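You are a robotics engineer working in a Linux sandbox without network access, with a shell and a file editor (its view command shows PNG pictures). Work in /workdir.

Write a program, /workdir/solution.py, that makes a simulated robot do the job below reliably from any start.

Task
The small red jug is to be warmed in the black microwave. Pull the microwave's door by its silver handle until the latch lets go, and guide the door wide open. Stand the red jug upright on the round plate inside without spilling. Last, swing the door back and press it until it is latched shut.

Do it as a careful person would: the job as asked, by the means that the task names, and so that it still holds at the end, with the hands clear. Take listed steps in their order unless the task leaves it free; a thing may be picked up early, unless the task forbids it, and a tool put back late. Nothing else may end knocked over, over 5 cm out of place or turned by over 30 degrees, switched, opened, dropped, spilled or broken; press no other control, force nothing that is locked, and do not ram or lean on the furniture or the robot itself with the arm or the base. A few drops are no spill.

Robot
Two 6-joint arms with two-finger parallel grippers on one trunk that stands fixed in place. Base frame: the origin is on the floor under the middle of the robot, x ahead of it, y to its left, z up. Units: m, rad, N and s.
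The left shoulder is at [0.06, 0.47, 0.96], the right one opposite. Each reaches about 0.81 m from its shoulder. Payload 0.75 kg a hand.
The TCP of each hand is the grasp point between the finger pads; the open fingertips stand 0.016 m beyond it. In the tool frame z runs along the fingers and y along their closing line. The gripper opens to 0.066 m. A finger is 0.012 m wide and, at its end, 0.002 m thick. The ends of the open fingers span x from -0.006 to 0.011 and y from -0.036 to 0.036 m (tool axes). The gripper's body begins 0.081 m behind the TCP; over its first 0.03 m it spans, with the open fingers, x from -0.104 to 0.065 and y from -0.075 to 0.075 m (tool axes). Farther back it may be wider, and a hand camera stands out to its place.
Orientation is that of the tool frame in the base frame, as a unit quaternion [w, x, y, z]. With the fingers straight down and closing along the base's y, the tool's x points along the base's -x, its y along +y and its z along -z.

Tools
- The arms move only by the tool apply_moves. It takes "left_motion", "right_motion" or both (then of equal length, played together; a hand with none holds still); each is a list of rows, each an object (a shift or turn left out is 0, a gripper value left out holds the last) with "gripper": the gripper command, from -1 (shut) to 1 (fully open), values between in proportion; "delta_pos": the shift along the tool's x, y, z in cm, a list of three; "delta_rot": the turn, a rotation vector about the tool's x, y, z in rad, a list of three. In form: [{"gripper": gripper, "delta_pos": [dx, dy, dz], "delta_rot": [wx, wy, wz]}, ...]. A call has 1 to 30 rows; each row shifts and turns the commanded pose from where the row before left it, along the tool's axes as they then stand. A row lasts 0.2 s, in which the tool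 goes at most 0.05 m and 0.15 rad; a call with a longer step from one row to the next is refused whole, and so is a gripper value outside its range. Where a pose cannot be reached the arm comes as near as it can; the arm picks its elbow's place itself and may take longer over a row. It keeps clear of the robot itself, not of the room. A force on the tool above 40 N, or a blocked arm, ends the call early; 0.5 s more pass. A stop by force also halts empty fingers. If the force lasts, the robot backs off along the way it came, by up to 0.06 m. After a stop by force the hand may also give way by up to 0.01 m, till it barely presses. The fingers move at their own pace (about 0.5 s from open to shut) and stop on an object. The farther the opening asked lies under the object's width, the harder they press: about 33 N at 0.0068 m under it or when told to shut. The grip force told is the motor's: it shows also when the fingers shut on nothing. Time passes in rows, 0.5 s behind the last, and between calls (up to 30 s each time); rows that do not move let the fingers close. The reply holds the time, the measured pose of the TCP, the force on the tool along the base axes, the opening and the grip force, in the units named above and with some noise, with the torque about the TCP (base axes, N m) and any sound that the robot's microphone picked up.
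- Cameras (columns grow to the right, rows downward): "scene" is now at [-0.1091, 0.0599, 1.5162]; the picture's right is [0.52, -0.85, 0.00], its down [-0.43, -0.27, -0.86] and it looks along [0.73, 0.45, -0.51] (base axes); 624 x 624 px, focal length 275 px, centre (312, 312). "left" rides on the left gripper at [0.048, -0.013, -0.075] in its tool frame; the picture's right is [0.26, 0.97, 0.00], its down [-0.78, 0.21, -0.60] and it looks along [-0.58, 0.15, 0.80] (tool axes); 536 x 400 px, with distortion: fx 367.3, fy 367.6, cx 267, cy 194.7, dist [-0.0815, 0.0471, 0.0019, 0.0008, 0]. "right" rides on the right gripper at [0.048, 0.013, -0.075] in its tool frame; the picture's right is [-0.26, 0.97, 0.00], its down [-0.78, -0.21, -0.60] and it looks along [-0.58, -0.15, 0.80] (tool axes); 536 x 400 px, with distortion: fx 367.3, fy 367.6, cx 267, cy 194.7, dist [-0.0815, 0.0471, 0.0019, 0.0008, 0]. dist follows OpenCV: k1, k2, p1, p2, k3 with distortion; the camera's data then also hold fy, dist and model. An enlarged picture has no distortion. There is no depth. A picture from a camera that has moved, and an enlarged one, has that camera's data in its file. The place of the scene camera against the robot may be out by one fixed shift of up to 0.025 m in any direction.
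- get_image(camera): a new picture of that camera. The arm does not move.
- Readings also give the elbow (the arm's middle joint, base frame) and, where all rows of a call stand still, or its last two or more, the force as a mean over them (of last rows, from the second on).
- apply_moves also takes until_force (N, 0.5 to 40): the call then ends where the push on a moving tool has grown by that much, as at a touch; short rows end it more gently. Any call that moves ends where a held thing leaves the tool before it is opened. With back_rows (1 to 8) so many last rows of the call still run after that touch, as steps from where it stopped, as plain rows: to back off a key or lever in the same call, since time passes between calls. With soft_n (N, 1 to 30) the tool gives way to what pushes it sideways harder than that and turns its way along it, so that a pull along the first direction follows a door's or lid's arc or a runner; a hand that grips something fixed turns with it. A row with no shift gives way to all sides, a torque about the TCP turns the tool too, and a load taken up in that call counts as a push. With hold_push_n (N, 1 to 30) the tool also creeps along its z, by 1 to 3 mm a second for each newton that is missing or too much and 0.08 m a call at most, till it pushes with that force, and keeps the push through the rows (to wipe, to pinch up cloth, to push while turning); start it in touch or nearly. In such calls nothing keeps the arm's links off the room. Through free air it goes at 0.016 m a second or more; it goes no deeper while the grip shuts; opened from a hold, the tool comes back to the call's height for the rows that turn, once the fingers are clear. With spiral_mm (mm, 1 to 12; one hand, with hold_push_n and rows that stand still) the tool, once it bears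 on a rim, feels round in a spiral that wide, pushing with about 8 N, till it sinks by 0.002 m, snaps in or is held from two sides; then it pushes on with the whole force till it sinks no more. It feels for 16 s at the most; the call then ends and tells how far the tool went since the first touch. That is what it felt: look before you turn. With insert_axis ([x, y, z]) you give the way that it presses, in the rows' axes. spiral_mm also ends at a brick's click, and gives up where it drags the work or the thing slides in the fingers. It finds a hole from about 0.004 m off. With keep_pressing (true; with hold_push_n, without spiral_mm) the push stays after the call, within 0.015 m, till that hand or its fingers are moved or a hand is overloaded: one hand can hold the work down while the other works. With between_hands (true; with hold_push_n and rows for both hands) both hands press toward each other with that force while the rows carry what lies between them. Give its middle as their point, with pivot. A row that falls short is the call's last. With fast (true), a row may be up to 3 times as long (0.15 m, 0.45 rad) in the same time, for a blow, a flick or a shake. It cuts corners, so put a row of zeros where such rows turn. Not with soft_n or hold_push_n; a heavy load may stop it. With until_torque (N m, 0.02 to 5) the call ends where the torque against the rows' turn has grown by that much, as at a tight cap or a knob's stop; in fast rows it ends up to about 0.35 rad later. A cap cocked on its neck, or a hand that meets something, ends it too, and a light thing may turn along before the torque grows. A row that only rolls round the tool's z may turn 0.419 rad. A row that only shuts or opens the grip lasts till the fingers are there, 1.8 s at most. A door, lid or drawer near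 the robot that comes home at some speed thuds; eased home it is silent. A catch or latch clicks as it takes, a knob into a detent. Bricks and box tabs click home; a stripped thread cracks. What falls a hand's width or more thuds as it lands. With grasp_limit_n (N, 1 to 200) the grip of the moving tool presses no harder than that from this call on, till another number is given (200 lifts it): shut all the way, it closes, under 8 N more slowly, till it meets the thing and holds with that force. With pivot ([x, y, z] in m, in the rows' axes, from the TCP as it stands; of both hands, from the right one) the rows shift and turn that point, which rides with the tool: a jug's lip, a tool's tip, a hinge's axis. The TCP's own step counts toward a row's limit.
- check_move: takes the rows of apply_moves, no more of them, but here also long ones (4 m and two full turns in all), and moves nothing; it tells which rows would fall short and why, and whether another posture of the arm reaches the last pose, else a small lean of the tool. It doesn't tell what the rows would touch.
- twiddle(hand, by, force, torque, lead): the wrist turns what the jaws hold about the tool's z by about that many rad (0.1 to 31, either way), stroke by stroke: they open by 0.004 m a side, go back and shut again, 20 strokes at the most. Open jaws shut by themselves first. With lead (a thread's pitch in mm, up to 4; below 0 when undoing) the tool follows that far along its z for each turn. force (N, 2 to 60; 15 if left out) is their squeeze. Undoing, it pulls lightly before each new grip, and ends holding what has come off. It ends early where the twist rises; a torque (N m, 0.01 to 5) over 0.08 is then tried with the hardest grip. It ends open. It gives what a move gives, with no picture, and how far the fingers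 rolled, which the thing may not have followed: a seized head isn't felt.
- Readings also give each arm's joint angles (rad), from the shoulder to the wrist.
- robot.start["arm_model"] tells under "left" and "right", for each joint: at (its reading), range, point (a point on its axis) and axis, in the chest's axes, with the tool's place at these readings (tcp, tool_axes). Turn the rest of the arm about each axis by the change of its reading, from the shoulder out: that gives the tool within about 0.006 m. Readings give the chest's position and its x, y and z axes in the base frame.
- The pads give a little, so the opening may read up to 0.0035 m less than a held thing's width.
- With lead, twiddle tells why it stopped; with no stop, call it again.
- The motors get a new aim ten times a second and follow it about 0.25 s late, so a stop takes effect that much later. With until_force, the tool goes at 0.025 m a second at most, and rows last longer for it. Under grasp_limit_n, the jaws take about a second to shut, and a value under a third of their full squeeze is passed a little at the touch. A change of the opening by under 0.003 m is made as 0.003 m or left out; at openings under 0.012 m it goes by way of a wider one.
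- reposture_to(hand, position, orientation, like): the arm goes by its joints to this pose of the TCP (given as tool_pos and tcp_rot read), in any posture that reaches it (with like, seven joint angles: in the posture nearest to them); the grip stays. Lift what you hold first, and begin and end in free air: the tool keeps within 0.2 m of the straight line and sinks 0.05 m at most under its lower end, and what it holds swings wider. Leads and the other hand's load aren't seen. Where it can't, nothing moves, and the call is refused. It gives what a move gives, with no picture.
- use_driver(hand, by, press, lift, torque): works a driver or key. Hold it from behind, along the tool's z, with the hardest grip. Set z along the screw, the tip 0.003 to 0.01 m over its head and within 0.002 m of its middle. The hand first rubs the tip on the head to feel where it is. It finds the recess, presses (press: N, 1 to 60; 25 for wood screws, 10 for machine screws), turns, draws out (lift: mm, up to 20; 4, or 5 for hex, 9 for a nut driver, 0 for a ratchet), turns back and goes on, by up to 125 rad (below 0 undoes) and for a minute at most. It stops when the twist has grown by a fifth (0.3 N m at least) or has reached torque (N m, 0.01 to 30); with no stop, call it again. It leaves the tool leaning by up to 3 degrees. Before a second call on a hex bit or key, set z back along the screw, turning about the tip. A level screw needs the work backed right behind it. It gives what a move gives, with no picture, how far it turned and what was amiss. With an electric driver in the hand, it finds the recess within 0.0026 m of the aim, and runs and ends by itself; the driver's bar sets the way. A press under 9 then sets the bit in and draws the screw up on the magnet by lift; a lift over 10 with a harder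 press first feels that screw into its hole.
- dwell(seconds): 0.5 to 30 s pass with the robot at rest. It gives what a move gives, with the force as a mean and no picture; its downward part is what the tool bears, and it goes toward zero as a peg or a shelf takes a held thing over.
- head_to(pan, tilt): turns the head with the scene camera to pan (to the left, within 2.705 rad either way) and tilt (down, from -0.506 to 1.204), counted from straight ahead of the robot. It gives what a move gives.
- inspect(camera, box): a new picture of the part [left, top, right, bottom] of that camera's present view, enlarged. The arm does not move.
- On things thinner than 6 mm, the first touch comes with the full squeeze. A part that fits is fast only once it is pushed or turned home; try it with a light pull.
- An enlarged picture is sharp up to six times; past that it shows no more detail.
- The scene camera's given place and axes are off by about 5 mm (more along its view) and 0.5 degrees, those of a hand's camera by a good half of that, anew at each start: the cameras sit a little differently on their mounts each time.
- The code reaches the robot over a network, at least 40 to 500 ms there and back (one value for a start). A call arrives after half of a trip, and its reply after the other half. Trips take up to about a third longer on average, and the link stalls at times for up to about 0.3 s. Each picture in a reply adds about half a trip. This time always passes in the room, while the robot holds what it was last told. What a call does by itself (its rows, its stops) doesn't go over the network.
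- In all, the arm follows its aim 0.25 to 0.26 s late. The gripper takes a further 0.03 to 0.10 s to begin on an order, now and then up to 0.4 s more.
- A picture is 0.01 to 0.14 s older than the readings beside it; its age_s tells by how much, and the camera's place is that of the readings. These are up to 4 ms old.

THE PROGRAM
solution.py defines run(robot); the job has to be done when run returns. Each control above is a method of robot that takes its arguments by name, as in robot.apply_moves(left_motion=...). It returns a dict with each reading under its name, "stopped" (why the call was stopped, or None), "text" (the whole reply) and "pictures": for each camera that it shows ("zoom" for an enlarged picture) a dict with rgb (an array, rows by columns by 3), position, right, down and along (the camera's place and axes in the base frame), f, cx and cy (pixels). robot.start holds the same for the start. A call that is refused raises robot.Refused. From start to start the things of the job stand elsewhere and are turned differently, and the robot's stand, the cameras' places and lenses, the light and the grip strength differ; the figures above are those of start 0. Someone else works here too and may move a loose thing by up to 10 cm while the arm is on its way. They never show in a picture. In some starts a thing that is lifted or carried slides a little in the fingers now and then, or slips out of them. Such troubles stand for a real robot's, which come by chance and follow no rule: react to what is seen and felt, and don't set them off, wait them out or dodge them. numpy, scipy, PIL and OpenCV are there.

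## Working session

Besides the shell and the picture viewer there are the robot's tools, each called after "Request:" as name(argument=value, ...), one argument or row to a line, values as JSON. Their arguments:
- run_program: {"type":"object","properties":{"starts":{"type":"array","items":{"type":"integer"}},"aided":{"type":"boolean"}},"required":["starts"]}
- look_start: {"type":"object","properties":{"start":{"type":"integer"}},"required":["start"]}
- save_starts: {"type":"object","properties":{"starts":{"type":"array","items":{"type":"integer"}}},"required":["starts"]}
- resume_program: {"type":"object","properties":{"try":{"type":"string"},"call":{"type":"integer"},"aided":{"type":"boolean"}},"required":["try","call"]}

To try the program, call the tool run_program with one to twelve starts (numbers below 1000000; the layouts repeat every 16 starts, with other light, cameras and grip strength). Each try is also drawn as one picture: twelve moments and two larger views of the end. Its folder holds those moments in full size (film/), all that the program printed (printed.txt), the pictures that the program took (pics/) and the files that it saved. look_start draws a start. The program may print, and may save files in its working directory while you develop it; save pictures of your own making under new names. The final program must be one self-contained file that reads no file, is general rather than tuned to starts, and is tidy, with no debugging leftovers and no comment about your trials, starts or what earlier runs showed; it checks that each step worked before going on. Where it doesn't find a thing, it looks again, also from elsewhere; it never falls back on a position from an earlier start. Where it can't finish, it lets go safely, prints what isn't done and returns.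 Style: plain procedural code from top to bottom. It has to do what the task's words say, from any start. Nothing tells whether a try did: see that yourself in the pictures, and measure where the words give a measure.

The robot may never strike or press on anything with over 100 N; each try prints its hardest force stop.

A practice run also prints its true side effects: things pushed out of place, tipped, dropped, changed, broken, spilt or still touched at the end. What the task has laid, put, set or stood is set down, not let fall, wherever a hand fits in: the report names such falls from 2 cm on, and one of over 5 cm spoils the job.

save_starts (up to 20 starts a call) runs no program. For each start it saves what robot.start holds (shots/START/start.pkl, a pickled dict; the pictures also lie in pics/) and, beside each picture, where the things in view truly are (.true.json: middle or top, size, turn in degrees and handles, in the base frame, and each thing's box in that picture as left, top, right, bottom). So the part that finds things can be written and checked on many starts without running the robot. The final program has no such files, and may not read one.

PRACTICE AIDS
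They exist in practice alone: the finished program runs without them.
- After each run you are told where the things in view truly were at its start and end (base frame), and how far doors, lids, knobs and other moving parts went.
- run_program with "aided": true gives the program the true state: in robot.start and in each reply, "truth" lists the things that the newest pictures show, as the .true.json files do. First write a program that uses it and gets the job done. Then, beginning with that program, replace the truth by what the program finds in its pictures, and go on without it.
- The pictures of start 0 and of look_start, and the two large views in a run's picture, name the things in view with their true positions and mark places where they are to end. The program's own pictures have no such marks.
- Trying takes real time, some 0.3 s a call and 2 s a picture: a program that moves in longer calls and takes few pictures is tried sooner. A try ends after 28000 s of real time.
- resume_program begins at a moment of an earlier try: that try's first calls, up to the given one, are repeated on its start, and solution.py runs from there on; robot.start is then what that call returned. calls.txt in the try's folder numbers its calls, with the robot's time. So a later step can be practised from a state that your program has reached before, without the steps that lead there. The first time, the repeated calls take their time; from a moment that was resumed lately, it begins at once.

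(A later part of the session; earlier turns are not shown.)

```bash
cd /workdir/dev/src; cat a_head.py b_arm.py c_room.py d_move.py
```

```text
"""Open the microwave, stand the red jug on its plate and latch the door again.

A jug that stands beyond the arm's reach is first drawn nearer with a spoon from the drawer under the
microwave; the spoon is put back and the drawer is shut before the door is.

Places are given in the oven's frame: the origin is on the floor under the door's hinge, x points
into the oven, y to its left and z up. A pose is a pair of the TCP's place and the tool's axes.
"""
from contextlib import suppress
from types import SimpleNamespace

import cv2
import numpy as np
from scipy.optimize import least_squares
from scipy.spatial.transform import Rotation

DEG = np.pi / 180
X, Y, Z = np.eye(3)
job = SimpleNamespace()


def require(condition, trouble):
    if not condition:
        raise RuntimeError(trouble)


def about(axis, angle):
    c, s = np.cos(angle), np.sin(angle)
    if axis == 'x':
        return np.array([[1, 0, 0], [0, c, -s], [0, s, c]])
    if axis == 'y':
        return np.array([[c, 0, s], [0, 1, 0], [-s, 0, c]])
    return np.array([[c, -s, 0], [s, c, 0], [0, 0, 1]])


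def wrap(angle):
    return (angle + np.pi) % (2 * np.pi) - np.pi


def heading(yaw):
    return np.array([np.cos(yaw), np.sin(yaw), 0.0])


def turn_between(axes, other):
    return Rotation.from_matrix(axes.T @ other).as_rotvec()


# ---------------------------------------------------------------- the arm's geometry

UPPER_ARM, FOREARM, HAND, ELBOW_SET = 0.3059, 0.3, 0.2, 0.1974
FINGERTIP = 0.016
LONGEST = 0.6045
JOINT_LOW = np.array([-2.95, -1.75, 0.3, -2.95, -1.75, -2.95])
JOINT_HIGH = np.array([2.95, 1.17, 3.0, 2.95, 2.12, 2.95])
LEVEL = np.array([[0.0, 0, 1], [0, 1, 0], [-1, 0, 0]])


def facing(yaw, pitch, roll=0.0):
    """Tool axes for fingers that point along yaw and downward by pitch."""
    return about('z', yaw) @ about('y', pitch) @ LEVEL @ about('z', roll)


def bearing(point):
    return np.arctan2(point[1] - job.shoulder[1], point[0] - job.shoulder[0])


def distance(point):
    return np.hypot(point[0] - job.shoulder[0], point[1] - job.shoulder[1])


def span(pose):
    """How far the wrist is from the shoulder."""
    return np.linalg.norm(pose[0] - HAND * pose[1][:, 2] - job.shoulder)


def links(q, shoulder):
    """The elbow, the wrist, and the axes of the waist, the rolled forearm and the tool."""
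    waist = about('z', q[0])
    elbow = shoulder + UPPER_ARM * waist @ about('y', q[1] + ELBOW_SET - np.pi / 2)[:, 0]
    forearm = waist @ about('y', q[1] + q[2] - np.pi / 2) @ about('x', q[3])
    tool = forearm @ about('y', q[4]) @ about('x', q[5]) @ LEVEL
    return elbow, elbow + FOREARM * forearm[:, 0], waist, forearm, tool


def pose_of(q, shoulder=None):
    _, wrist, _, _, tool = links(q, job.shoulder if shoulder is None else shoulder)
    return wrist + HAND * tool[:, 2], tool


def joints_for(pose, near, shoulder, damped):
    """Joint angles for a pose. Damped, the forearm is kept from spinning at a straight wrist."""
    place, axes = pose
    along = axes[:, 2]
    for _ in range(3 if damped else 1):
        wrist = place - HAND * along - shoulder
        far = np.clip(np.linalg.norm(wrist), 0.03, UPPER_ARM + FOREARM - 1e-4)
        rise = np.arctan2(wrist[2], np.hypot(wrist[0], wrist[1]))
        upper = rise + np.arccos((UPPER_ARM ** 2 + far ** 2 - FOREARM ** 2) / (2 * UPPER_ARM * far))
        fore = rise - np.arccos((FOREARM ** 2 + far ** 2 - UPPER_ARM ** 2) / (2 * FOREARM * far))
        waist = near[0] + wrap(np.arctan2(wrist[1], wrist[0]) - near[0])
        frame = about('z', waist) @ about('y', -fore)
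        z = frame.T @ axes[:, 2]
        share = min(1.0, (z[1] ** 2 + z[2] ** 2) / 0.03) if damped else 1.0
        roll = near[3] + share * wrap(2 * (np.arctan2(z[1], -z[2]) - near[3])) / 2
        if np.hypot(z[1], z[2]) < 1e-4:
            roll = near[3]
        pitch = np.arctan2(z[1] * np.sin(roll) - z[2] * np.cos(roll), z[0])
        frame = frame @ about('x', roll) @ about('y', pitch)
        along = frame[:, 0]
        if share == 1.0:
            break
    twist = np.arctan2(frame[:, 2] @ axes[:, 1], frame[:, 1] @ axes[:, 1])
    lift = np.pi / 2 - ELBOW_SET - upper
    return np.array([waist, lift, np.pi / 2 - lift - fore, roll, pitch, near[5] + wrap(twist - near[5])])


def solve(pose, near=None):
    """Joint angles that reach the pose, going on from near if it is given; None if there are none."""
    if span(pose) > LONGEST:
        return None
    q = joints_for(pose, job.offsets if near is None else near, job.shoulder, near is not None)
    return q if np.all((JOINT_LOW < q - job.offsets) & (q - job.offsets < JOINT_HIGH)) else None


def joint_path(start, poses):
    """Joint angles along straight lines through the poses; None where the arm can't follow."""
    path, (place, axes) = [start], pose_of(start)
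    for end, end_axes in poses:
        turn = turn_between(axes, end_axes)
        count = int(max(np.linalg.norm(end - place) / 0.01, np.linalg.norm(turn) / 0.04)) + 1
        for share in np.arange(1, count + 1) / count:
            pose = place + share * (end - place), axes @ Rotation.from_rotvec(share * turn).as_matrix()
            path.append(solve(pose, path[-1]))
            if path[-1] is None or np.abs(path[-1] - path[-2]).max() > 0.5:
                return None
        place, axes = end, end_axes
    return path


def joint_ramp(*stops):
    """Joint angles from stop to stop. The forearm rolls only while the wrist is bent."""
    path = [stops[0]]
    for start, end in zip(stops, stops[1:]):
        ramp = np.linspace(start, end, int(np.abs(end - start).max() / 0.025) + 2)[1:]
        bent = np.cumsum(np.clip(np.abs(ramp[:, 4]) - 0.25, 0.001, 0.3))
        ramp[:, 3::2] = start[3::2] + np.outer(bent / bent[-1], (end - start)[3::2])
        path.extend(ramp)
    return path


# ---------------------------------------------------------------- the room

COUNTER_TOP, OVEN_TOP = 0.86, 1.15
PLATE = np.array([0.194, -0.195, 0.912])
FURNITURE = np.array([[[-0.06, -2.5, 0.0], [0.6, 0.06, COUNTER_TOP]],       # sideboard
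                      [[0.028, -0.4, 0.8], [0.4, 0.0, PLATE[2]]],           # the oven's floor
                      [[0.028, -0.4, 1.127], [0.4, 0.0, OVEN_TOP]],         # roof
                      [[0.028, -0.025, 0.8], [0.4, 0.0, OVEN_TOP]],         # left wall
                      [[0.0, -0.489, 0.8], [0.4, -0.368, OVEN_TOP]],        # right wall
                      [[-0.02, -0.452, 0.995], [0.0, -0.41, 1.04]],         # dial
                      [[0.04, -0.95, 0.8], [0.4, -0.58, 1.12]],             # rice cooker
                      [[0.2, -2.5, 1.42], [0.6, 0.1, 2.0]]])                # shelves
DOOR = np.array([[[0.0, -0.374, 0.872], [0.028, 0.0, OVEN_TOP]],            # leaf
                 [[-0.045, -0.354, 0.915], [0.0, -0.34, 1.105]]])           # handle
NOWHERE = np.zeros((2, 3))
PLATFORM = np.array([[[-1.0, -0.75, 0.0], [0.21, 0.75, 0.83]]])             # in the base frame
FOOT = np.array([[[-0.06, -0.06, -0.15], [0.06, 0.06, 0.08]]])              # round the shoulder
HAND_BALLS = np.array([[0.0, -0.06, -0.096, 0.023], [0.0, 0.0, -0.1, 0.032], [0.0, 0.06, -0.096, 0.023],
                       [0.046, -0.01, -0.082, 0.019], [0.046, 0.01, -0.082, 0.019],
                       [-0.077, 0.0, -0.112, 0.03], [-0.042, 0.0, -0.135, 0.022],
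                       [0.0, 0.0, -0.15, 0.035], [0.0, 0.0, -0.2, 0.04]])
FINGER_BALLS = np.array([[0.002, 0.002, 0.01, 0.006], [0.0, 0.007, -0.012, 0.009],
                         [0.0, 0.012, -0.036, 0.014], [0.0, 0.016, -0.062, 0.018]])


def balls(q, opening):
    """Centres and radii of balls that cover the arm; those of the two fingers come first."""
    elbow, wrist, waist, _, tool = links(q, job.shoulder)
    upper_arm = 0.3 * waist @ about('y', q[1])[:, 2]
    finger = FINGER_BALLS + [0, opening / 2, 0, 0]
    hand = np.vstack([finger, finger * [1, -1, 1, 1], HAND_BALLS, job.load])
    share = np.linspace(0, 1, 7)[:, None]
    centres = np.vstack([wrist + (hand[:, :3] + HAND * Z) @ tool.T, elbow + share * (wrist - elbow),
                         job.shoulder + share[2:] * upper_arm])
    return centres, np.r_[hand[:, 3], 0.045, [0.035] * 6, [0.025] * 4, 0.04]


def gap(points, boxes):
    beyond = np.maximum(boxes[:, 0] - points[:, None], points[:, None] - boxes[:, 1])
    return (np.linalg.norm(np.maximum(beyond, 0), axis=2) + np.minimum(beyond.max(2), 0)).min(1)


def clearance(q, opening=0.066, door=DOOR, angle=None, jug=True):
    centres, radii = balls(q, opening)
    drawer = [[-0.09 - job.drawer, -0.45, 0.68], [0.0, -0.01, 0.815]]
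    gaps = np.minimum.reduce([gap(centres, np.array([*FURNITURE, drawer, job.jug_box if jug else NOWHERE])),
                              gap(centres @ about('z', -(job.door if angle is None else angle)), door),
                              gap((centres - job.shoulder) @ job.base_axes + job.read_shoulder, PLATFORM)])
    own_foot = gap(centres[:-12] - job.shoulder, FOOT) - radii[:-12]
    return min((gaps - radii).min(), own_foot.min())


def route(goal):
    """The shortest of many joint paths to the goal that keeps clear of the room."""
    start, dice = job.q, np.random.default_rng(0)
    need = min(0.025, clearance(start) - 0.004, clearance(goal) - 0.004)
    weight = np.array([1.5, 1.5, 1.0, 0.3, 0.6, 0.2])

    def posture(like):
        return like * [1, 0, 0, 1, 0, 1] + dice.uniform([-0.4, -1.0, 0.7, 0, 0.3, 0], [0.4, 0.4, 2.4, 0, 2.0, 0])

    ways = [[start, goal]] + [[start, posture((start + goal) / 2), goal] for _ in range(150)]
    ways += [[start, posture(start), posture(goal), goal] for _ in range(600)]
    for way in sorted(ways, key=lambda stops: np.linalg.norm(np.diff(stops, axis=0) * weight, axis=1).sum()):
        path = joint_ramp(*way)
        if all(clearance(q) > need for q in path[::9] + path):
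            return path
    require(False, 'there is no free way for the arm')

# ---------------------------------------------------------------- moving

def read_pose(reply):
    w, x, y, z = reply[job.hand + '_tcp_rot']
    return np.array(reply[job.hand + '_tool_pos']), Rotation.from_quat([x, y, z, w]).as_matrix()


def read_joints():
    """The joint angles as the motors read them, sharpened by the steadier reading of the pose."""
    mirror = -1 if job.hand == 'left' else 1
    rough = np.delete(job.reply[job.hand + '_joint angles'], 2) * [mirror, 1, 1, mirror, 1, mirror]
    return joints_for(read_pose(job.reply), rough, job.read_shoulder, True)


def true_pose():
    return pose_of(read_joints() + job.offsets)


def holds(narrowest, widest):
    return narrowest < job.reply[job.hand + '_width'] < widest


def start_afresh():
    """Rows go on from the commanded pose, which isn't told. Set it to where the hand is."""
    job.aim, job.q, job.slip = read_pose(job.reply), read_joints() + job.offsets, np.zeros(6)
    pose = {'position': job.reply[job.hand + '_tool_pos'], 'orientation': job.reply[job.hand + '_tcp_rot']}
    with suppress(job.robot.Refused):
        job.reply = job.robot.reposture_to(hand=job.hand, like=job.reply[job.hand + '_joint angles'], **pose)
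        trace('afresh', job.reply['stopped'], width(), read_joints() + job.offsets - job.q)


def send(rows):
    """One call of the arm. False if it was cut short."""
    job.reply = job.robot.apply_moves(**{job.hand + '_motion': rows})
    job.heard += ''.join(line for line in job.reply['text'].splitlines() if line.startswith('heard'))
    job.stopped = job.reply['stopped']
    if job.stopped or 'out of reach' in job.reply['text']:
        trace('cut', job.reply['stopped'], [l for l in job.reply['text'].splitlines() if 'reach' in l or 'stop' in l], len(rows), job.q, read_joints() + job.offsets)
        start_afresh()
        return False
    record()
    return True


def friction_lead(q):
    """How far the command has to lie from q for the joints to stand there, by how they last moved."""
    lever = distance(links(q, job.shoulder)[1])
    friction = np.array([0.15, 0.44 + 1.5 * lever, 0.43, 0.2, 0.2, 0.2])
    sag = np.array([0, 3.2 * lever - 0.5, 0.3, 0, 0, 0])
    return (job.slip * friction - sag) * DEG + ((1 + job.slip) * job.trim[0] + (1 - job.slip) * job.trim[1]) / 2


def rows_along(path, pace):
    """The rows that take the command along a joint path, pace metres a row and finer at a straight wrist."""
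    steps = []
    for before, q in zip(path, path[1:]):
        job.slip = np.clip(job.slip + (q - before) / 0.003, -1, 1)
        steps.append(q - job.offsets + friction_lead(q))
    poses = [pose_of(q, job.read_shoulder) for q in steps]
    rows, last = [], joints_for(job.aim, path[0] - job.offsets, job.read_shoulder, True)

    def size(k):
        turning = 0.05 if last[4] * steps[k][4] < 0.01 else 0.25
        return max(np.linalg.norm(poses[k][0] - job.aim[0]) / pace, np.abs(steps[k] - last)[:3].max() / turning,
                   np.linalg.norm(turn_between(job.aim[1], poses[k][1])) / min(0.14, 4 * pace),
                   np.abs(steps[k] - last)[3:].max() / 0.25)

    for k, (place, axes) in enumerate(poses):
        if k + 1 < len(poses) and size(k + 1) <= 1:
            continue
        count = int(size(k)) + 1
        shift, turn = (place - job.aim[0]) / count, turn_between(job.aim[1], axes) / count
        for part in range(count):
            now = job.aim[1] @ Rotation.from_rotvec(part * turn).as_matrix()
            rows.append({'delta_pos': (100 * shift @ now).tolist(), 'delta_rot': turn.tolist()})
        job.aim, last = (place, axes), steps[k]
    return rows


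def follow(path, pace=0.03, opening=None):
    """Drive along a joint path, taking it up again where the arm falls short. False if the arm was stopped."""
    for _ in range(3):
        rows, job.q = rows_along(path, pace), path[-1]
        if opening is not None:
            rows[0]['gripper'] = opening / 0.033 - 1
        if all(send(rows[k:k + 30]) for k in range(0, len(rows), 30)):
            return True
        if job.stopped:
            break
        ahead = min(np.abs(np.array(path) - job.q)[:, [0, 1, 2, 4]].sum(1).argmin() + 6, len(path) - 1)
        path = joint_ramp(job.q, path[ahead]) + path[ahead + 1:]
    return False


def settle(within=0.0015):
    """Trim the command until the hand stands where the last move meant it to. False if it is held up."""
    place, axes = pose_of(job.q)
    for attempt in range(8):
        now, now_axes = true_pose()
        miss = max(np.linalg.norm(now - place), np.linalg.norm(turn_between(now_axes, axes)) / 6)
        if miss < within + 0.0004 * attempt:
            trace('settle', attempt, 1000 * miss, np.degrees(job.trim).round(2).tolist())
            return True
        error = job.q - read_joints() - job.offsets
        # At a straight elbow or wrist, errors that make up for each other are left alone.
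        error += error[2] * np.interp(job.q[2], [0.5, 0.7], [1, 0]) * np.array([0, 0.5, -1, 0, 0.5, 0])
        error += error[3] * max(1 - 2 * abs(job.q[4]), 0) * np.array([0, 0, 0, -1, 0, 1])
        shares = np.array([1 + job.slip, 1 - job.slip]) / 2
        job.trim = np.clip(job.trim + shares * np.clip(error, -0.012, 0.012), -0.025, 0.025)
        job.slip = np.where(np.abs(error) > 0.001, np.sign(error), job.slip)
        if not follow([job.q, job.q], 0.008):
            break
    trace('unsettled', attempt, 1000 * miss, np.degrees(job.trim).round(2).tolist())
    job.trim = np.zeros((2, 6))
    return False


def travel(pose, opening=None):
    """Go to a pose through free air."""
    goal = solve(pose)
    require(goal is not None, 'a pose is out of reach')
    require(any(follow(route(goal), 0.04, opening) for _ in range(3)), 'the arm was stopped on its way')


def glide(*poses, pace=0.02, opening=None):
    """Go along straight lines through the poses. False if the arm was stopped."""
    path = joint_path(job.q, poses)
    if path is None:
        stops = [q for q in map(solve, poses) if q is not None]
        require(stops, 'a pose is out of reach')
        trace('no line', job.q, stops[0], stops[-1])
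        path = joint_ramp(job.q, *stops)
    return follow(path, pace, opening)


def reach(*poses, **options):
    return glide(*poses, **options) and settle()


def carry(poses, pace):
    """Glide through the poses from the nearest one on, and once more if the arm is stopped but has lost nothing."""
    for _ in range(2):
        nearest = np.argmin([np.linalg.norm(place - pose_of(job.q)[0]) for place, _ in poses])
        if glide(*poses[nearest:], pace=pace):
            return True
        if holds(-1.0, 0.003):
            break
    return False


def touch_down(pose, above):
    """Lower the hand, from that far above the pose, till it follows no more.

    The higher it stalls, the farther the command goes on before that is taken for a touch.
    """
    glide(moved(pose, above * Z), pace=0.01)
    for height in np.arange(above, -0.011, -0.003) - 0.003:
        before = true_pose()[0][2] - pose[0][2]
        glide(moved(pose, height * Z), pace=0.004)
        now = true_pose()[0][2] - pose[0][2]
        trace('down', 1000 * height, 1000 * (true_pose()[0] - pose[0]), job.reply[job.hand + '_ft_force'])
        if before - now < 0.001 and now - height > 0.0025 + np.clip(now, 0, 0.012):
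            break


def hold(points, radii):
    """Count balls round these points as part of the hand."""
    place, axes = true_pose()
    job.load = np.c_[(np.reshape(points, (-1, 3)) - place) @ axes, radii]


def grip(opening):
    send([{'gripper': opening / 0.033 - 1}])


def shut_on(narrowest, widest):
    grip(0.0)
    return holds(narrowest, widest)


def let_go(opening):
    """Stop pressing or pulling, and open the fingers. Gives the hand's pose."""
    job.q, job.slip = read_joints() + job.offsets, np.zeros(6)
    follow([job.q, job.q])
    grip(opening)
    hold([], [])
    return pose_of(job.q)


def moved(pose, shift):
    return pose[0] + shift, pose[1]


def backed(pose, length):
    return moved(pose, -length * pose[1][:, 2])


def in_plane(place, pitch):
    """The pose at a place with the fingers pointing straight away from the shoulder."""
    return place, facing(bearing(place), pitch)


def plane_line(places, pitch):
    return [in_plane(place, pitch) for start, end in zip(places, places[1:])
            for place in np.linspace(start, end, int(np.linalg.norm(end - start) / 0.02) + 2)[1:]]
```

```bash
cd /workdir/dev/src; cat e_see.py f_oven.py g_door.py
```

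```text
# ---------------------------------------------------------------- pictures

def project(cam, points):
    d = np.asarray(points, float) - cam['position']
    depth = np.maximum(d @ cam['along'], 1e-3)
    x, y = d @ cam['right'] / depth, d @ cam['down'] / depth
    if 'dist' in cam:
        k1, k2, p1, p2, _ = cam['dist']
        r2 = np.minimum(x * x + y * y, 2.0)
        gain = 1 + k1 * r2 + k2 * r2 * r2
        x, y = (x * gain + 2 * p1 * x * y + p2 * (r2 + 2 * x * x),
                y * gain + 2 * p2 * x * y + p1 * (r2 + 2 * y * y))
    return np.stack([cam['cx'] + cam['f'] * x, cam['cy'] + cam.get('fy', cam['f']) * y], -1)


def point_at(cam, pixel, height):
    ray = cam['along'] + ((pixel[0] - cam['cx']) * cam['right'] + (pixel[1] - cam['cy']) * cam['down']) / cam['f']
    return cam['position'] + ray * (height - cam['position'][2]) / ray[2]


def carried(cam, shift, turn):
    axes = {key: turn @ cam[key] for key in ('right', 'down', 'along')}
    return {**cam, **axes, 'position': turn @ cam['position'] + shift}


def nudged(cam, change):
    turn = Rotation.from_rotvec(change[3:]).as_matrix()
    return carried(cam, cam['position'] - turn @ cam['position'] + change[:3], turn)


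def relative(cam, pose):
    return carried(cam, -pose[0] @ pose[1], pose[1].T)


def frame_between(cam, same):
    """The shift and turn that carry a camera to where the other one is."""
    turn = sum(np.outer(same[key], cam[key]) for key in ('right', 'down', 'along'))
    return same['position'] - turn @ cam['position'], turn


def hand_picture():
    """A picture of the hand's camera, with the joint readings it was taken at and its true place."""
    cam = job.robot.get_image(camera=job.hand)['pictures'][job.hand]
    q = joints_for(frame_between(job.mount, cam), read_joints(), job.read_shoulder, True)
    return {**cam, 'q': q, **carried(job.lens, *pose_of(q + job.offsets)), 'rgb': cam['rgb']}


def scene_zoom(cam, point, half):
    """The scene camera's enlarged picture round a point, which is given in cam's frame."""
    u, v = np.clip(project(cam, point), half, np.array(cam['rgb'].shape[1::-1]) - half).astype(int).tolist()
    return job.robot.inspect(camera='scene', box=[u - half, v - half, u + half, v + half])['pictures']['zoom']


def oven_zoom(point, half):
    return carried(scene_zoom(job.scene, point, half), *job.scene_frame)


def flat_view(cam, centre, across, down, half_size):
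    """The picture of a plane, one pixel for each step across and down. Also, what of it is in view."""
    a, b = np.meshgrid(*(np.arange(-half, half + 1) for half in half_size))
    pixels = (project(cam, centre + a[..., None] * across + b[..., None] * down) - 0.5).astype(np.float32)
    inside = np.all((pixels > 0) & (pixels < np.array(cam['rgb'].shape[1::-1]) - 1), axis=2)
    return cv2.remap(cam['rgb'], pixels, None, cv2.INTER_LINEAR, None, cv2.BORDER_REPLICATE), inside


def peak(score):
    """The best score, and its place from the middle to a fraction of a pixel."""
    row, col = np.unravel_index(np.argmax(score), score.shape)
    if not (0 < row < score.shape[0] - 1 and 0 < col < score.shape[1] - 1):
        return -1.0, np.zeros(2)
    near = np.array([score[row, col - 1:col + 2], score[row - 1:row + 2, col]])
    fraction = 0.5 * (near[:, 0] - near[:, 2]) / np.minimum(near @ [1, -2, 1], -1e-9)
    return score[row, col], fraction + [col - score.shape[1] // 2, row - score.shape[0] // 2]


def edge_directions(picture):
    smooth = cv2.GaussianBlur(picture.astype(np.float32), (0, 0), 1.0)
    gx, gy = (np.atleast_3d(cv2.Sobel(smooth, -1, *order)) / 8 for order in ((1, 0), (0, 1)))
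    strength = (gx * gx + gy * gy).mean(2, keepdims=True)
    return np.dstack([(gx * gx - gy * gy).mean(2), (2 * gx * gy).mean(2)]) / (strength + 4)


def find_outline(cam, outline, centre, across, down, leeway, turns=(0.0,)):
    """Where a line drawing (in mm, along across and down) fits the edges best: score, place, turn."""
    half = np.abs(outline).max(0).astype(int) * 2 + 4
    stencil = np.zeros((*(2 * half[::-1] + 1), 2), np.float32)
    for start, end in zip(2 * outline + half, 2 * outline[1:] + half):
        angle = 2 * np.arctan2(*(end - start)[::-1])
        cv2.line(stencil, np.rint(start).astype(int), np.rint(end).astype(int), (-np.cos(angle), -np.sin(angle)))
    length = np.linalg.norm(stencil, axis=2).sum()
    stencil, found = cv2.GaussianBlur(stencil, (0, 0), 1.0), []
    for turn in turns:
        steps = 0.0005 * about('z', -turn)[:2, :2] @ [across, down]
        picture, inside = flat_view(cam, centre, *steps, half + 2 * np.array(leeway))
        score, at = peak(cv2.matchTemplate(edge_directions(picture) * inside[..., None], stencil, cv2.TM_CCORR))
        found.append((score / length, centre + at @ steps, turn))
    return max(found, key=lambda fit: fit[0])


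# ---------------------------------------------------------------- where the oven and the hand truly are

MARKS = {'clock': np.array([0, -0.4297, 1.1091]), 'time': np.array([0, -0.4312, 1.0684]),
         'keys': np.array([0, -0.4308, 0.9302]), 'logo': np.array([0, -0.1794, 0.8972])}
# Places of the TCP with yaw, pitch and roll in degrees, from which the hand's camera sees the lettering.
VIEWS = [(-0.23, -0.43, 1.02, 5, 35, 0), (-0.28, -0.36, 1.04, -10, 45, 0), (-0.16, -0.18, 1.08, -50, 60, 0),
         (-0.14, -0.54, 0.97, 40, 30, 0), (-0.2, -0.54, 1.21, 15, 25, -80), (-0.16, -0.35, 1.04, -30, 45, 0),
         (-0.14, -0.44, 1.1, 5, 60, 0), (-0.14, -0.35, 0.93, -40, 10, 0), (-0.2, -0.34, 1.13, 5, 70, 40),
         (-0.24, -0.16, 1.04, 10, 15, 80), (-0.23, -0.44, 0.98, 35, 30, 40), (-0.12, -0.44, 1.06, 45, 30, 40),
         (-0.23, -0.33, 0.93, -45, 25, -40)]
# How far off the six joints, the shoulder's place and the camera's mount are likely to be.
LIKELY = np.r_[np.radians([3, 0.4, 0.5, 2, 1.5, 1.5]), 0.015, 0.015, 0.002, [0.004] * 3, [0.005] * 3]


def lettering(name):
    """The look of a mark on the oven's front, a pixel to the millimetre."""
    half_w, half_h = {'clock': (36, 15), 'time': (18, 10), 'keys': (38, 9), 'logo': (40, 11)}[name]
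    x, y = np.meshgrid(np.arange(-half_w, half_w + 1.0), np.arange(-half_h, half_h + 1.0))

    def bar(at, w, h):
        return np.clip(w + 0.5 - abs(x - at), 0, 1) * np.clip(h + 0.5 - abs(y), 0, 1)

    zeros = sum((np.hypot((x - at) / 7.5, y / 11) < 1) * (np.hypot((x - at) / 3, y / 7.5) > 1) for at in (-22, 7, 23))
    ink = {'clock': zeros + bar(-7.5, 2, 8) * (abs(y) > 2), 'time': bar(0, 9.5, 3),
           'keys': bar(-22, 6.5, 2) + bar(22, 9, 2.5), 'logo': bar(0, 32, 4)}[name]
    return cv2.GaussianBlur(ink.astype(np.float32), (0, 0), 1.2)


def find_mark(cam, name, leeway):
    """The pixel at which a mark shows, or None. In a wide search it may also show larger or smaller."""
    ink, fits = lettering(name), []
    half = np.array(ink.shape[::-1]) // 2
    for step in np.linspace(0.00086, 0.00114, 5) if leeway > 50 else [0.001]:
        picture, _ = flat_view(cam, MARKS[name], -step * Y, -step * Z, half + leeway)
        white = cv2.GaussianBlur(picture.min(2).astype(np.float32), (0, 0), 1.2)
        grain = np.random.default_rng(0).normal(0, 2, white.shape).astype(np.float32)
        score, at = peak(cv2.matchTemplate(white + grain, ink, cv2.TM_CCOEFF_NORMED))
        fits.append((score, MARKS[name] - step * np.array([0, *at])))
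    score, place = max(fits, key=lambda fit: fit[0])
    whole = flat_view(cam, place, -0.001 * Y, -0.001 * Z, half - 3)[1].all()
    return project(cam, place) if whole and score > (0.85 if name == 'logo' else 0.75) else None


def mark_misses(cam, seen):
    places = np.array([MARKS[name] for name in seen])
    grain = np.hypot(0.0005 * cam['f'] / np.linalg.norm(places - cam['position'], axis=1), 0.4)
    return ((project(cam, places) - list(seen.values())) / grain[:, None]).ravel()


def find_marks(cam, likely):
    """The marks that a picture shows, the camera's place as they tell it, and how badly they agree."""
    fitted, seen, cost = cam, {}, np.inf
    for name, leeway in (('clock', 70), ('time', 7), ('keys', 25), ('logo', 35), *((name, 4) for name in MARKS)):
        seen[name] = find_mark(fitted, name, leeway)
        if seen[name] is None:
            del seen[name]
        if 'clock' not in seen:
            return {}, cam, np.inf
        fit = least_squares(lambda x: np.r_[mark_misses(nudged(cam, x * likely), seen), x], np.zeros(6))
        fitted, cost = nudged(cam, fit.x * likely), fit.cost
    return seen, fitted, cost


def spot_oven(scene):
    """The shift and turn from the scene camera's given frame to the oven's, found by its lit clock."""
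    red, green, blue = cv2.split(scene['rgb'].astype(np.float32))
    dark_round = cv2.blur((scene['rgb'].max(2) < 110).astype(np.float32), (31, 31))
    glow = cv2.GaussianBlur(np.maximum(np.minimum(green, blue) - red, 0) * (blue > 150), (0, 0), 4) * dark_round ** 2
    for _ in range(3):
        pixel = cv2.minMaxLoc(glow)[3]
        cv2.circle(glow, pixel, 30, 0, -1)
        clock = point_at(scene, pixel, MARKS['clock'][2])
        zoom, fits = scene_zoom(scene, clock - 0.08 * Z, 125), []
        for yaw in np.arctan2(clock[1], clock[0]) + np.arange(-50, 51, 10) * DEG:
            cam = carried(zoom, MARKS['clock'] - about('z', -yaw) @ clock, about('z', -yaw))
            seen, fitted, cost = find_marks(cam, np.array([0.1, 0.1, 0.012, 0.008, 0.008, 0.15]))
            if len(seen) >= 3 and 'logo' in seen and cost < 25:
                fits.append((cost - 25 * len(seen), frame_between(zoom, fitted)))
        if fits:
            return min(fits, key=lambda fit: fit[0])[1]
    return None


def take_arm(hand):
    job.hand = hand
    job.read_shoulder = np.array([0.06, 0.47 if hand == 'left' else -0.47, 0.96])
    job.shoulder, job.offsets, job.trim = job.read_shoulder, np.zeros(6), np.zeros((2, 6))
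    job.lens = job.mount = relative({**job.robot.start['pictures'][hand], 'rgb': None}, read_pose(job.robot.start))
    start_afresh()


def find_oven():
    """Fold both arms out of the view, find the oven and take the arm that is nearer to it."""
    for hand, waist in (('left', 1.2), ('right', -1.2)):
        take_arm(hand)
        folded = np.array([waist, -0.4, 1.3, 0, 1.9, 0])
        follow(joint_ramp(job.q, np.r_[job.q[0], folded[1:]], folded), 0.04, 0.066)
    pan, tilt = job.reply['head pan, tilt']
    for turn, nod in ((0, 0), (0.25, 0.1), (-0.25, 0.1), (0.9, 0), (-0.9, 0)):
        job.robot.head_to(pan=pan + turn, tilt=tilt + nod)
        scene = job.robot.get_image(camera='scene')['pictures']['scene']
        job.scene_frame = spot_oven(scene)
        if job.scene_frame is not None:
            break
    require(job.scene_frame is not None, "the microwave wasn't found")
    shift, turn = job.scene_frame
    job.scene = carried(scene, shift, turn)
    take_arm('left' if (MARKS['logo'] - shift) @ turn[:, 1] > 0 else 'right')
    job.offsets[0] = np.arctan2(turn[1, 0], turn[0, 0])
    job.base_axes = about('z', job.offsets[0])
    job.shoulder = np.r_[(turn @ job.read_shoulder + shift)[:2], job.read_shoulder[2]]
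    job.q += job.offsets


def find_fingertips(cam):
    """Pairs of the open fingers' tips, in the tool's axes, and the pixels at which they show."""
    cam, tips = {**job.mount, 'rgb': cam['rgb']}, []
    for side in (-1, 1):
        tip = np.array([0.0025, 0.033 * side, FINGERTIP])
        slant = abs(tip[1] - cam['position'][1]) / 0.065
        score, place, _ = find_outline(cam, np.array([[11, -2], [0.5, -5], [0, 5], [9 * slant, 14]]),
                                       tip, side * Y, -X, (10, 10))
        if score > 0.6:
            tips.append((tip, project(cam, place)))
    return tips


def calibrate():
    """Fit the errors of the joints and of the hand's camera to its views of the fingers and the oven."""
    first, views, tips, errors = np.r_[job.offsets, job.shoulder, np.zeros(6)], [], [], np.zeros(15)

    def misses(errors):
        offsets, shoulder, change = np.split(first + errors * LIKELY, [6, 9])
        lens = nudged(job.mount, change)
        return np.concatenate([mark_misses(carried(lens, *pose_of(q + offsets, shoulder)), seen) for q, seen in views]
                              + [(project(lens, tip) - pixel) / 1.2 for tip, pixel in tips] + [errors])

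    for *place, yaw, pitch, roll in VIEWS:
        pose = np.array(place), facing(yaw * DEG, pitch * DEG, roll * DEG)
        q = solve(pose)
        if len(views) == 6 or q is None or abs(q[4]) < 0.35 or abs(q[3]) > 1.25 or clearance(q) < 0.04:
            continue
        follow(route(q), 0.04)
        cam = hand_picture()
        seen, _, cost = find_marks(cam, np.array([0.015] * 3 + [0.04] * 3))
        trace('view', place, list(seen), cost, cam=cam, seen=seen)
        if len(seen) < 2 or cost > 15:
            continue
        views.append((cam['q'], seen))
        errors = adopt(first, least_squares(misses, errors).x)
    require(len(views) >= 3, "the hand's camera didn't see the microwave's front")
    for yaw, pitch in ((0, 20), (-20, 15), (20, 25)):
        yaw = bearing([0.3, -0.3]) + yaw * DEG
        place = job.shoulder + 0.45 * heading(yaw) + 0.36 * Z
        travel((place, facing(yaw, pitch * DEG)))
        cam = hand_picture()
        tips += find_fingertips(cam)
        trace('tips', len(tips), cam=cam)
        if len({tip[1] for tip, _ in tips}) == 2:
            break
    fit = least_squares(misses, errors, loss='soft_l1', f_scale=2)
    adopt(first, fit.x)
    trace('calibrated', fit.cost, np.degrees(fit.x[:6] * LIKELY[:6]), job.shoulder, fit.x[9:] * LIKELY[9:], fit.fun.round(1))
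    require(len(tips) >= 2 and fit.cost < 100, "the pictures of the hand's camera don't agree")


def adopt(first, errors):
    offsets, job.shoulder, change = np.split(first + errors * LIKELY, [6, 9])
    job.q, job.offsets, job.lens = job.q + offsets - job.offsets, offsets, nudged(job.mount, change)
    return errors


# ---------------------------------------------------------------- the door

HANDLE, HANDLE_WIDTH = np.array([-0.038, -0.347, 1.04]), (0.007, 0.02)


def handle_pose(angle, swing=None):
    """The hand on the handle, with the door open by that angle.

    A swing is the door's widest angle, the hand's pitch, its first and last slant to the door (it rolls
    round the bar in between) and how much lower than usual it grips.
    """
    wide, pitch, first, last, lower = swing or job.swing
    return about('z', -angle) @ HANDLE - lower * Z, facing(first + (last - first) * angle / wide - angle, pitch)


def door_arc(start, end):
    return [handle_pose(angle) for angle in np.linspace(start, end, int(abs(end - start) / (3 * DEG)) + 2)]


def swing_is_free(swing):
    q = solve(backed(handle_pose(0, swing), 0.05))
    for angle in np.linspace(0, swing[0], 13):
        path = None if q is None else joint_path(q, [handle_pose(angle, swing)])
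        if path is None or abs(path[-1][4]) < 0.3 or clearance(path[-1], 0.012, DOOR[:1], angle) < 0.003:
            return False
        q = path[-1]
    return joint_path(q, [backed(handle_pose(swing[0], swing), 0.05)]) is not None


def plan_swing():
    slants = sorted(((first, last) for first in range(-30, 41, 10) for last in range(first, 101, 10)),
                    key=lambda pair: abs(pair[0] - 20) + abs(pair[1] - 40))
    for wide in (92, 89, 86, 83, 80):
        for pitch, lower in ((45, 0.0), (45, 0.04), (60, 0.0), (30, 0.0)):
            for first, last in slants:
                swing = *np.radians([wide, pitch, first, last]), lower
                if swing_is_free(swing):
                    return swing
    require(False, "the arm can't follow the door")


def take_handle():
    pose = handle_pose(job.door)
    travel(backed(pose, 0.05), 0.045)
    caught = settle(0.003) and reach(pose, pace=0.012) and shut_on(*HANDLE_WIDTH)
    trace('handle', job.door / DEG, width(), true_pose()[0] - pose[0])
    return caught


def leave_handle():
    if holds(*HANDLE_WIDTH):
        job.door = max(door_angle(), 0.0)
    glide(backed(let_go(0.035), 0.055), pace=0.012)


def door_angle():
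    place = true_pose()[0]
    return wrap(np.arctan2(HANDLE[1], HANDLE[0]) - np.arctan2(place[1], place[0]))


def open_door():
    """Pull the handle till the latch lets go, more briskly where it is stiff, and guide the door open."""
    job.swing = plan_swing()
    trace('swing', np.degrees(job.swing))
    require(plate_is_reachable(job.swing[0]), 'the open door would stand between the arm and the plate')
    for pace in (0.005, 0.01, 0.015, 0.015):
        if take_handle():
            if job.door < 3 * DEG:
                glide(*door_arc(job.door, 10 * DEG), pace=pace)
                trace('pulled', door_angle() / DEG, width(), job.heard, job.reply[job.hand + '_ft_force'])
            if holds(*HANDLE_WIDTH) and door_angle() > 3 * DEG:
                glide(*door_arc(max(door_angle(), 10 * DEG), job.swing[0]), pace=0.018)
            trace('swung', door_angle() / DEG, width(), job.heard, job.reply[job.hand + '_ft_force'], true_pose()[0] - handle_pose(door_angle())[0])
        leave_handle()
        if job.door > job.swing[0] - 5 * DEG:
            return
    require(False, "the door didn't open")


def shut_door():
    """Swing the door back and press it till its latch clicks, with a run-up where it is stiff."""
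    for pace, depths in ((0.004, np.arange(0, 0.03, 0.004)), (0.01, [0.02]), (0.015, [0.03])):
        job.heard = ''
        if take_handle():
            glide(*door_arc(job.door, 7 * DEG), pace=0.018)
            for depth in depths:
                arc = door_arc(7 * DEG, 0) if depth == depths[0] else []
                free = glide(*arc, moved(handle_pose(0), depth * X), pace=pace)
                trace('press', depth, door_angle() / DEG, width(), job.heard, job.reply[job.hand + '_ft_force'])
                if 'click' in job.heard or not free:
                    break
        leave_handle()
        if 'click' in job.heard and job.door < 2 * DEG:
            return
    require(False, "the door didn't latch")
```

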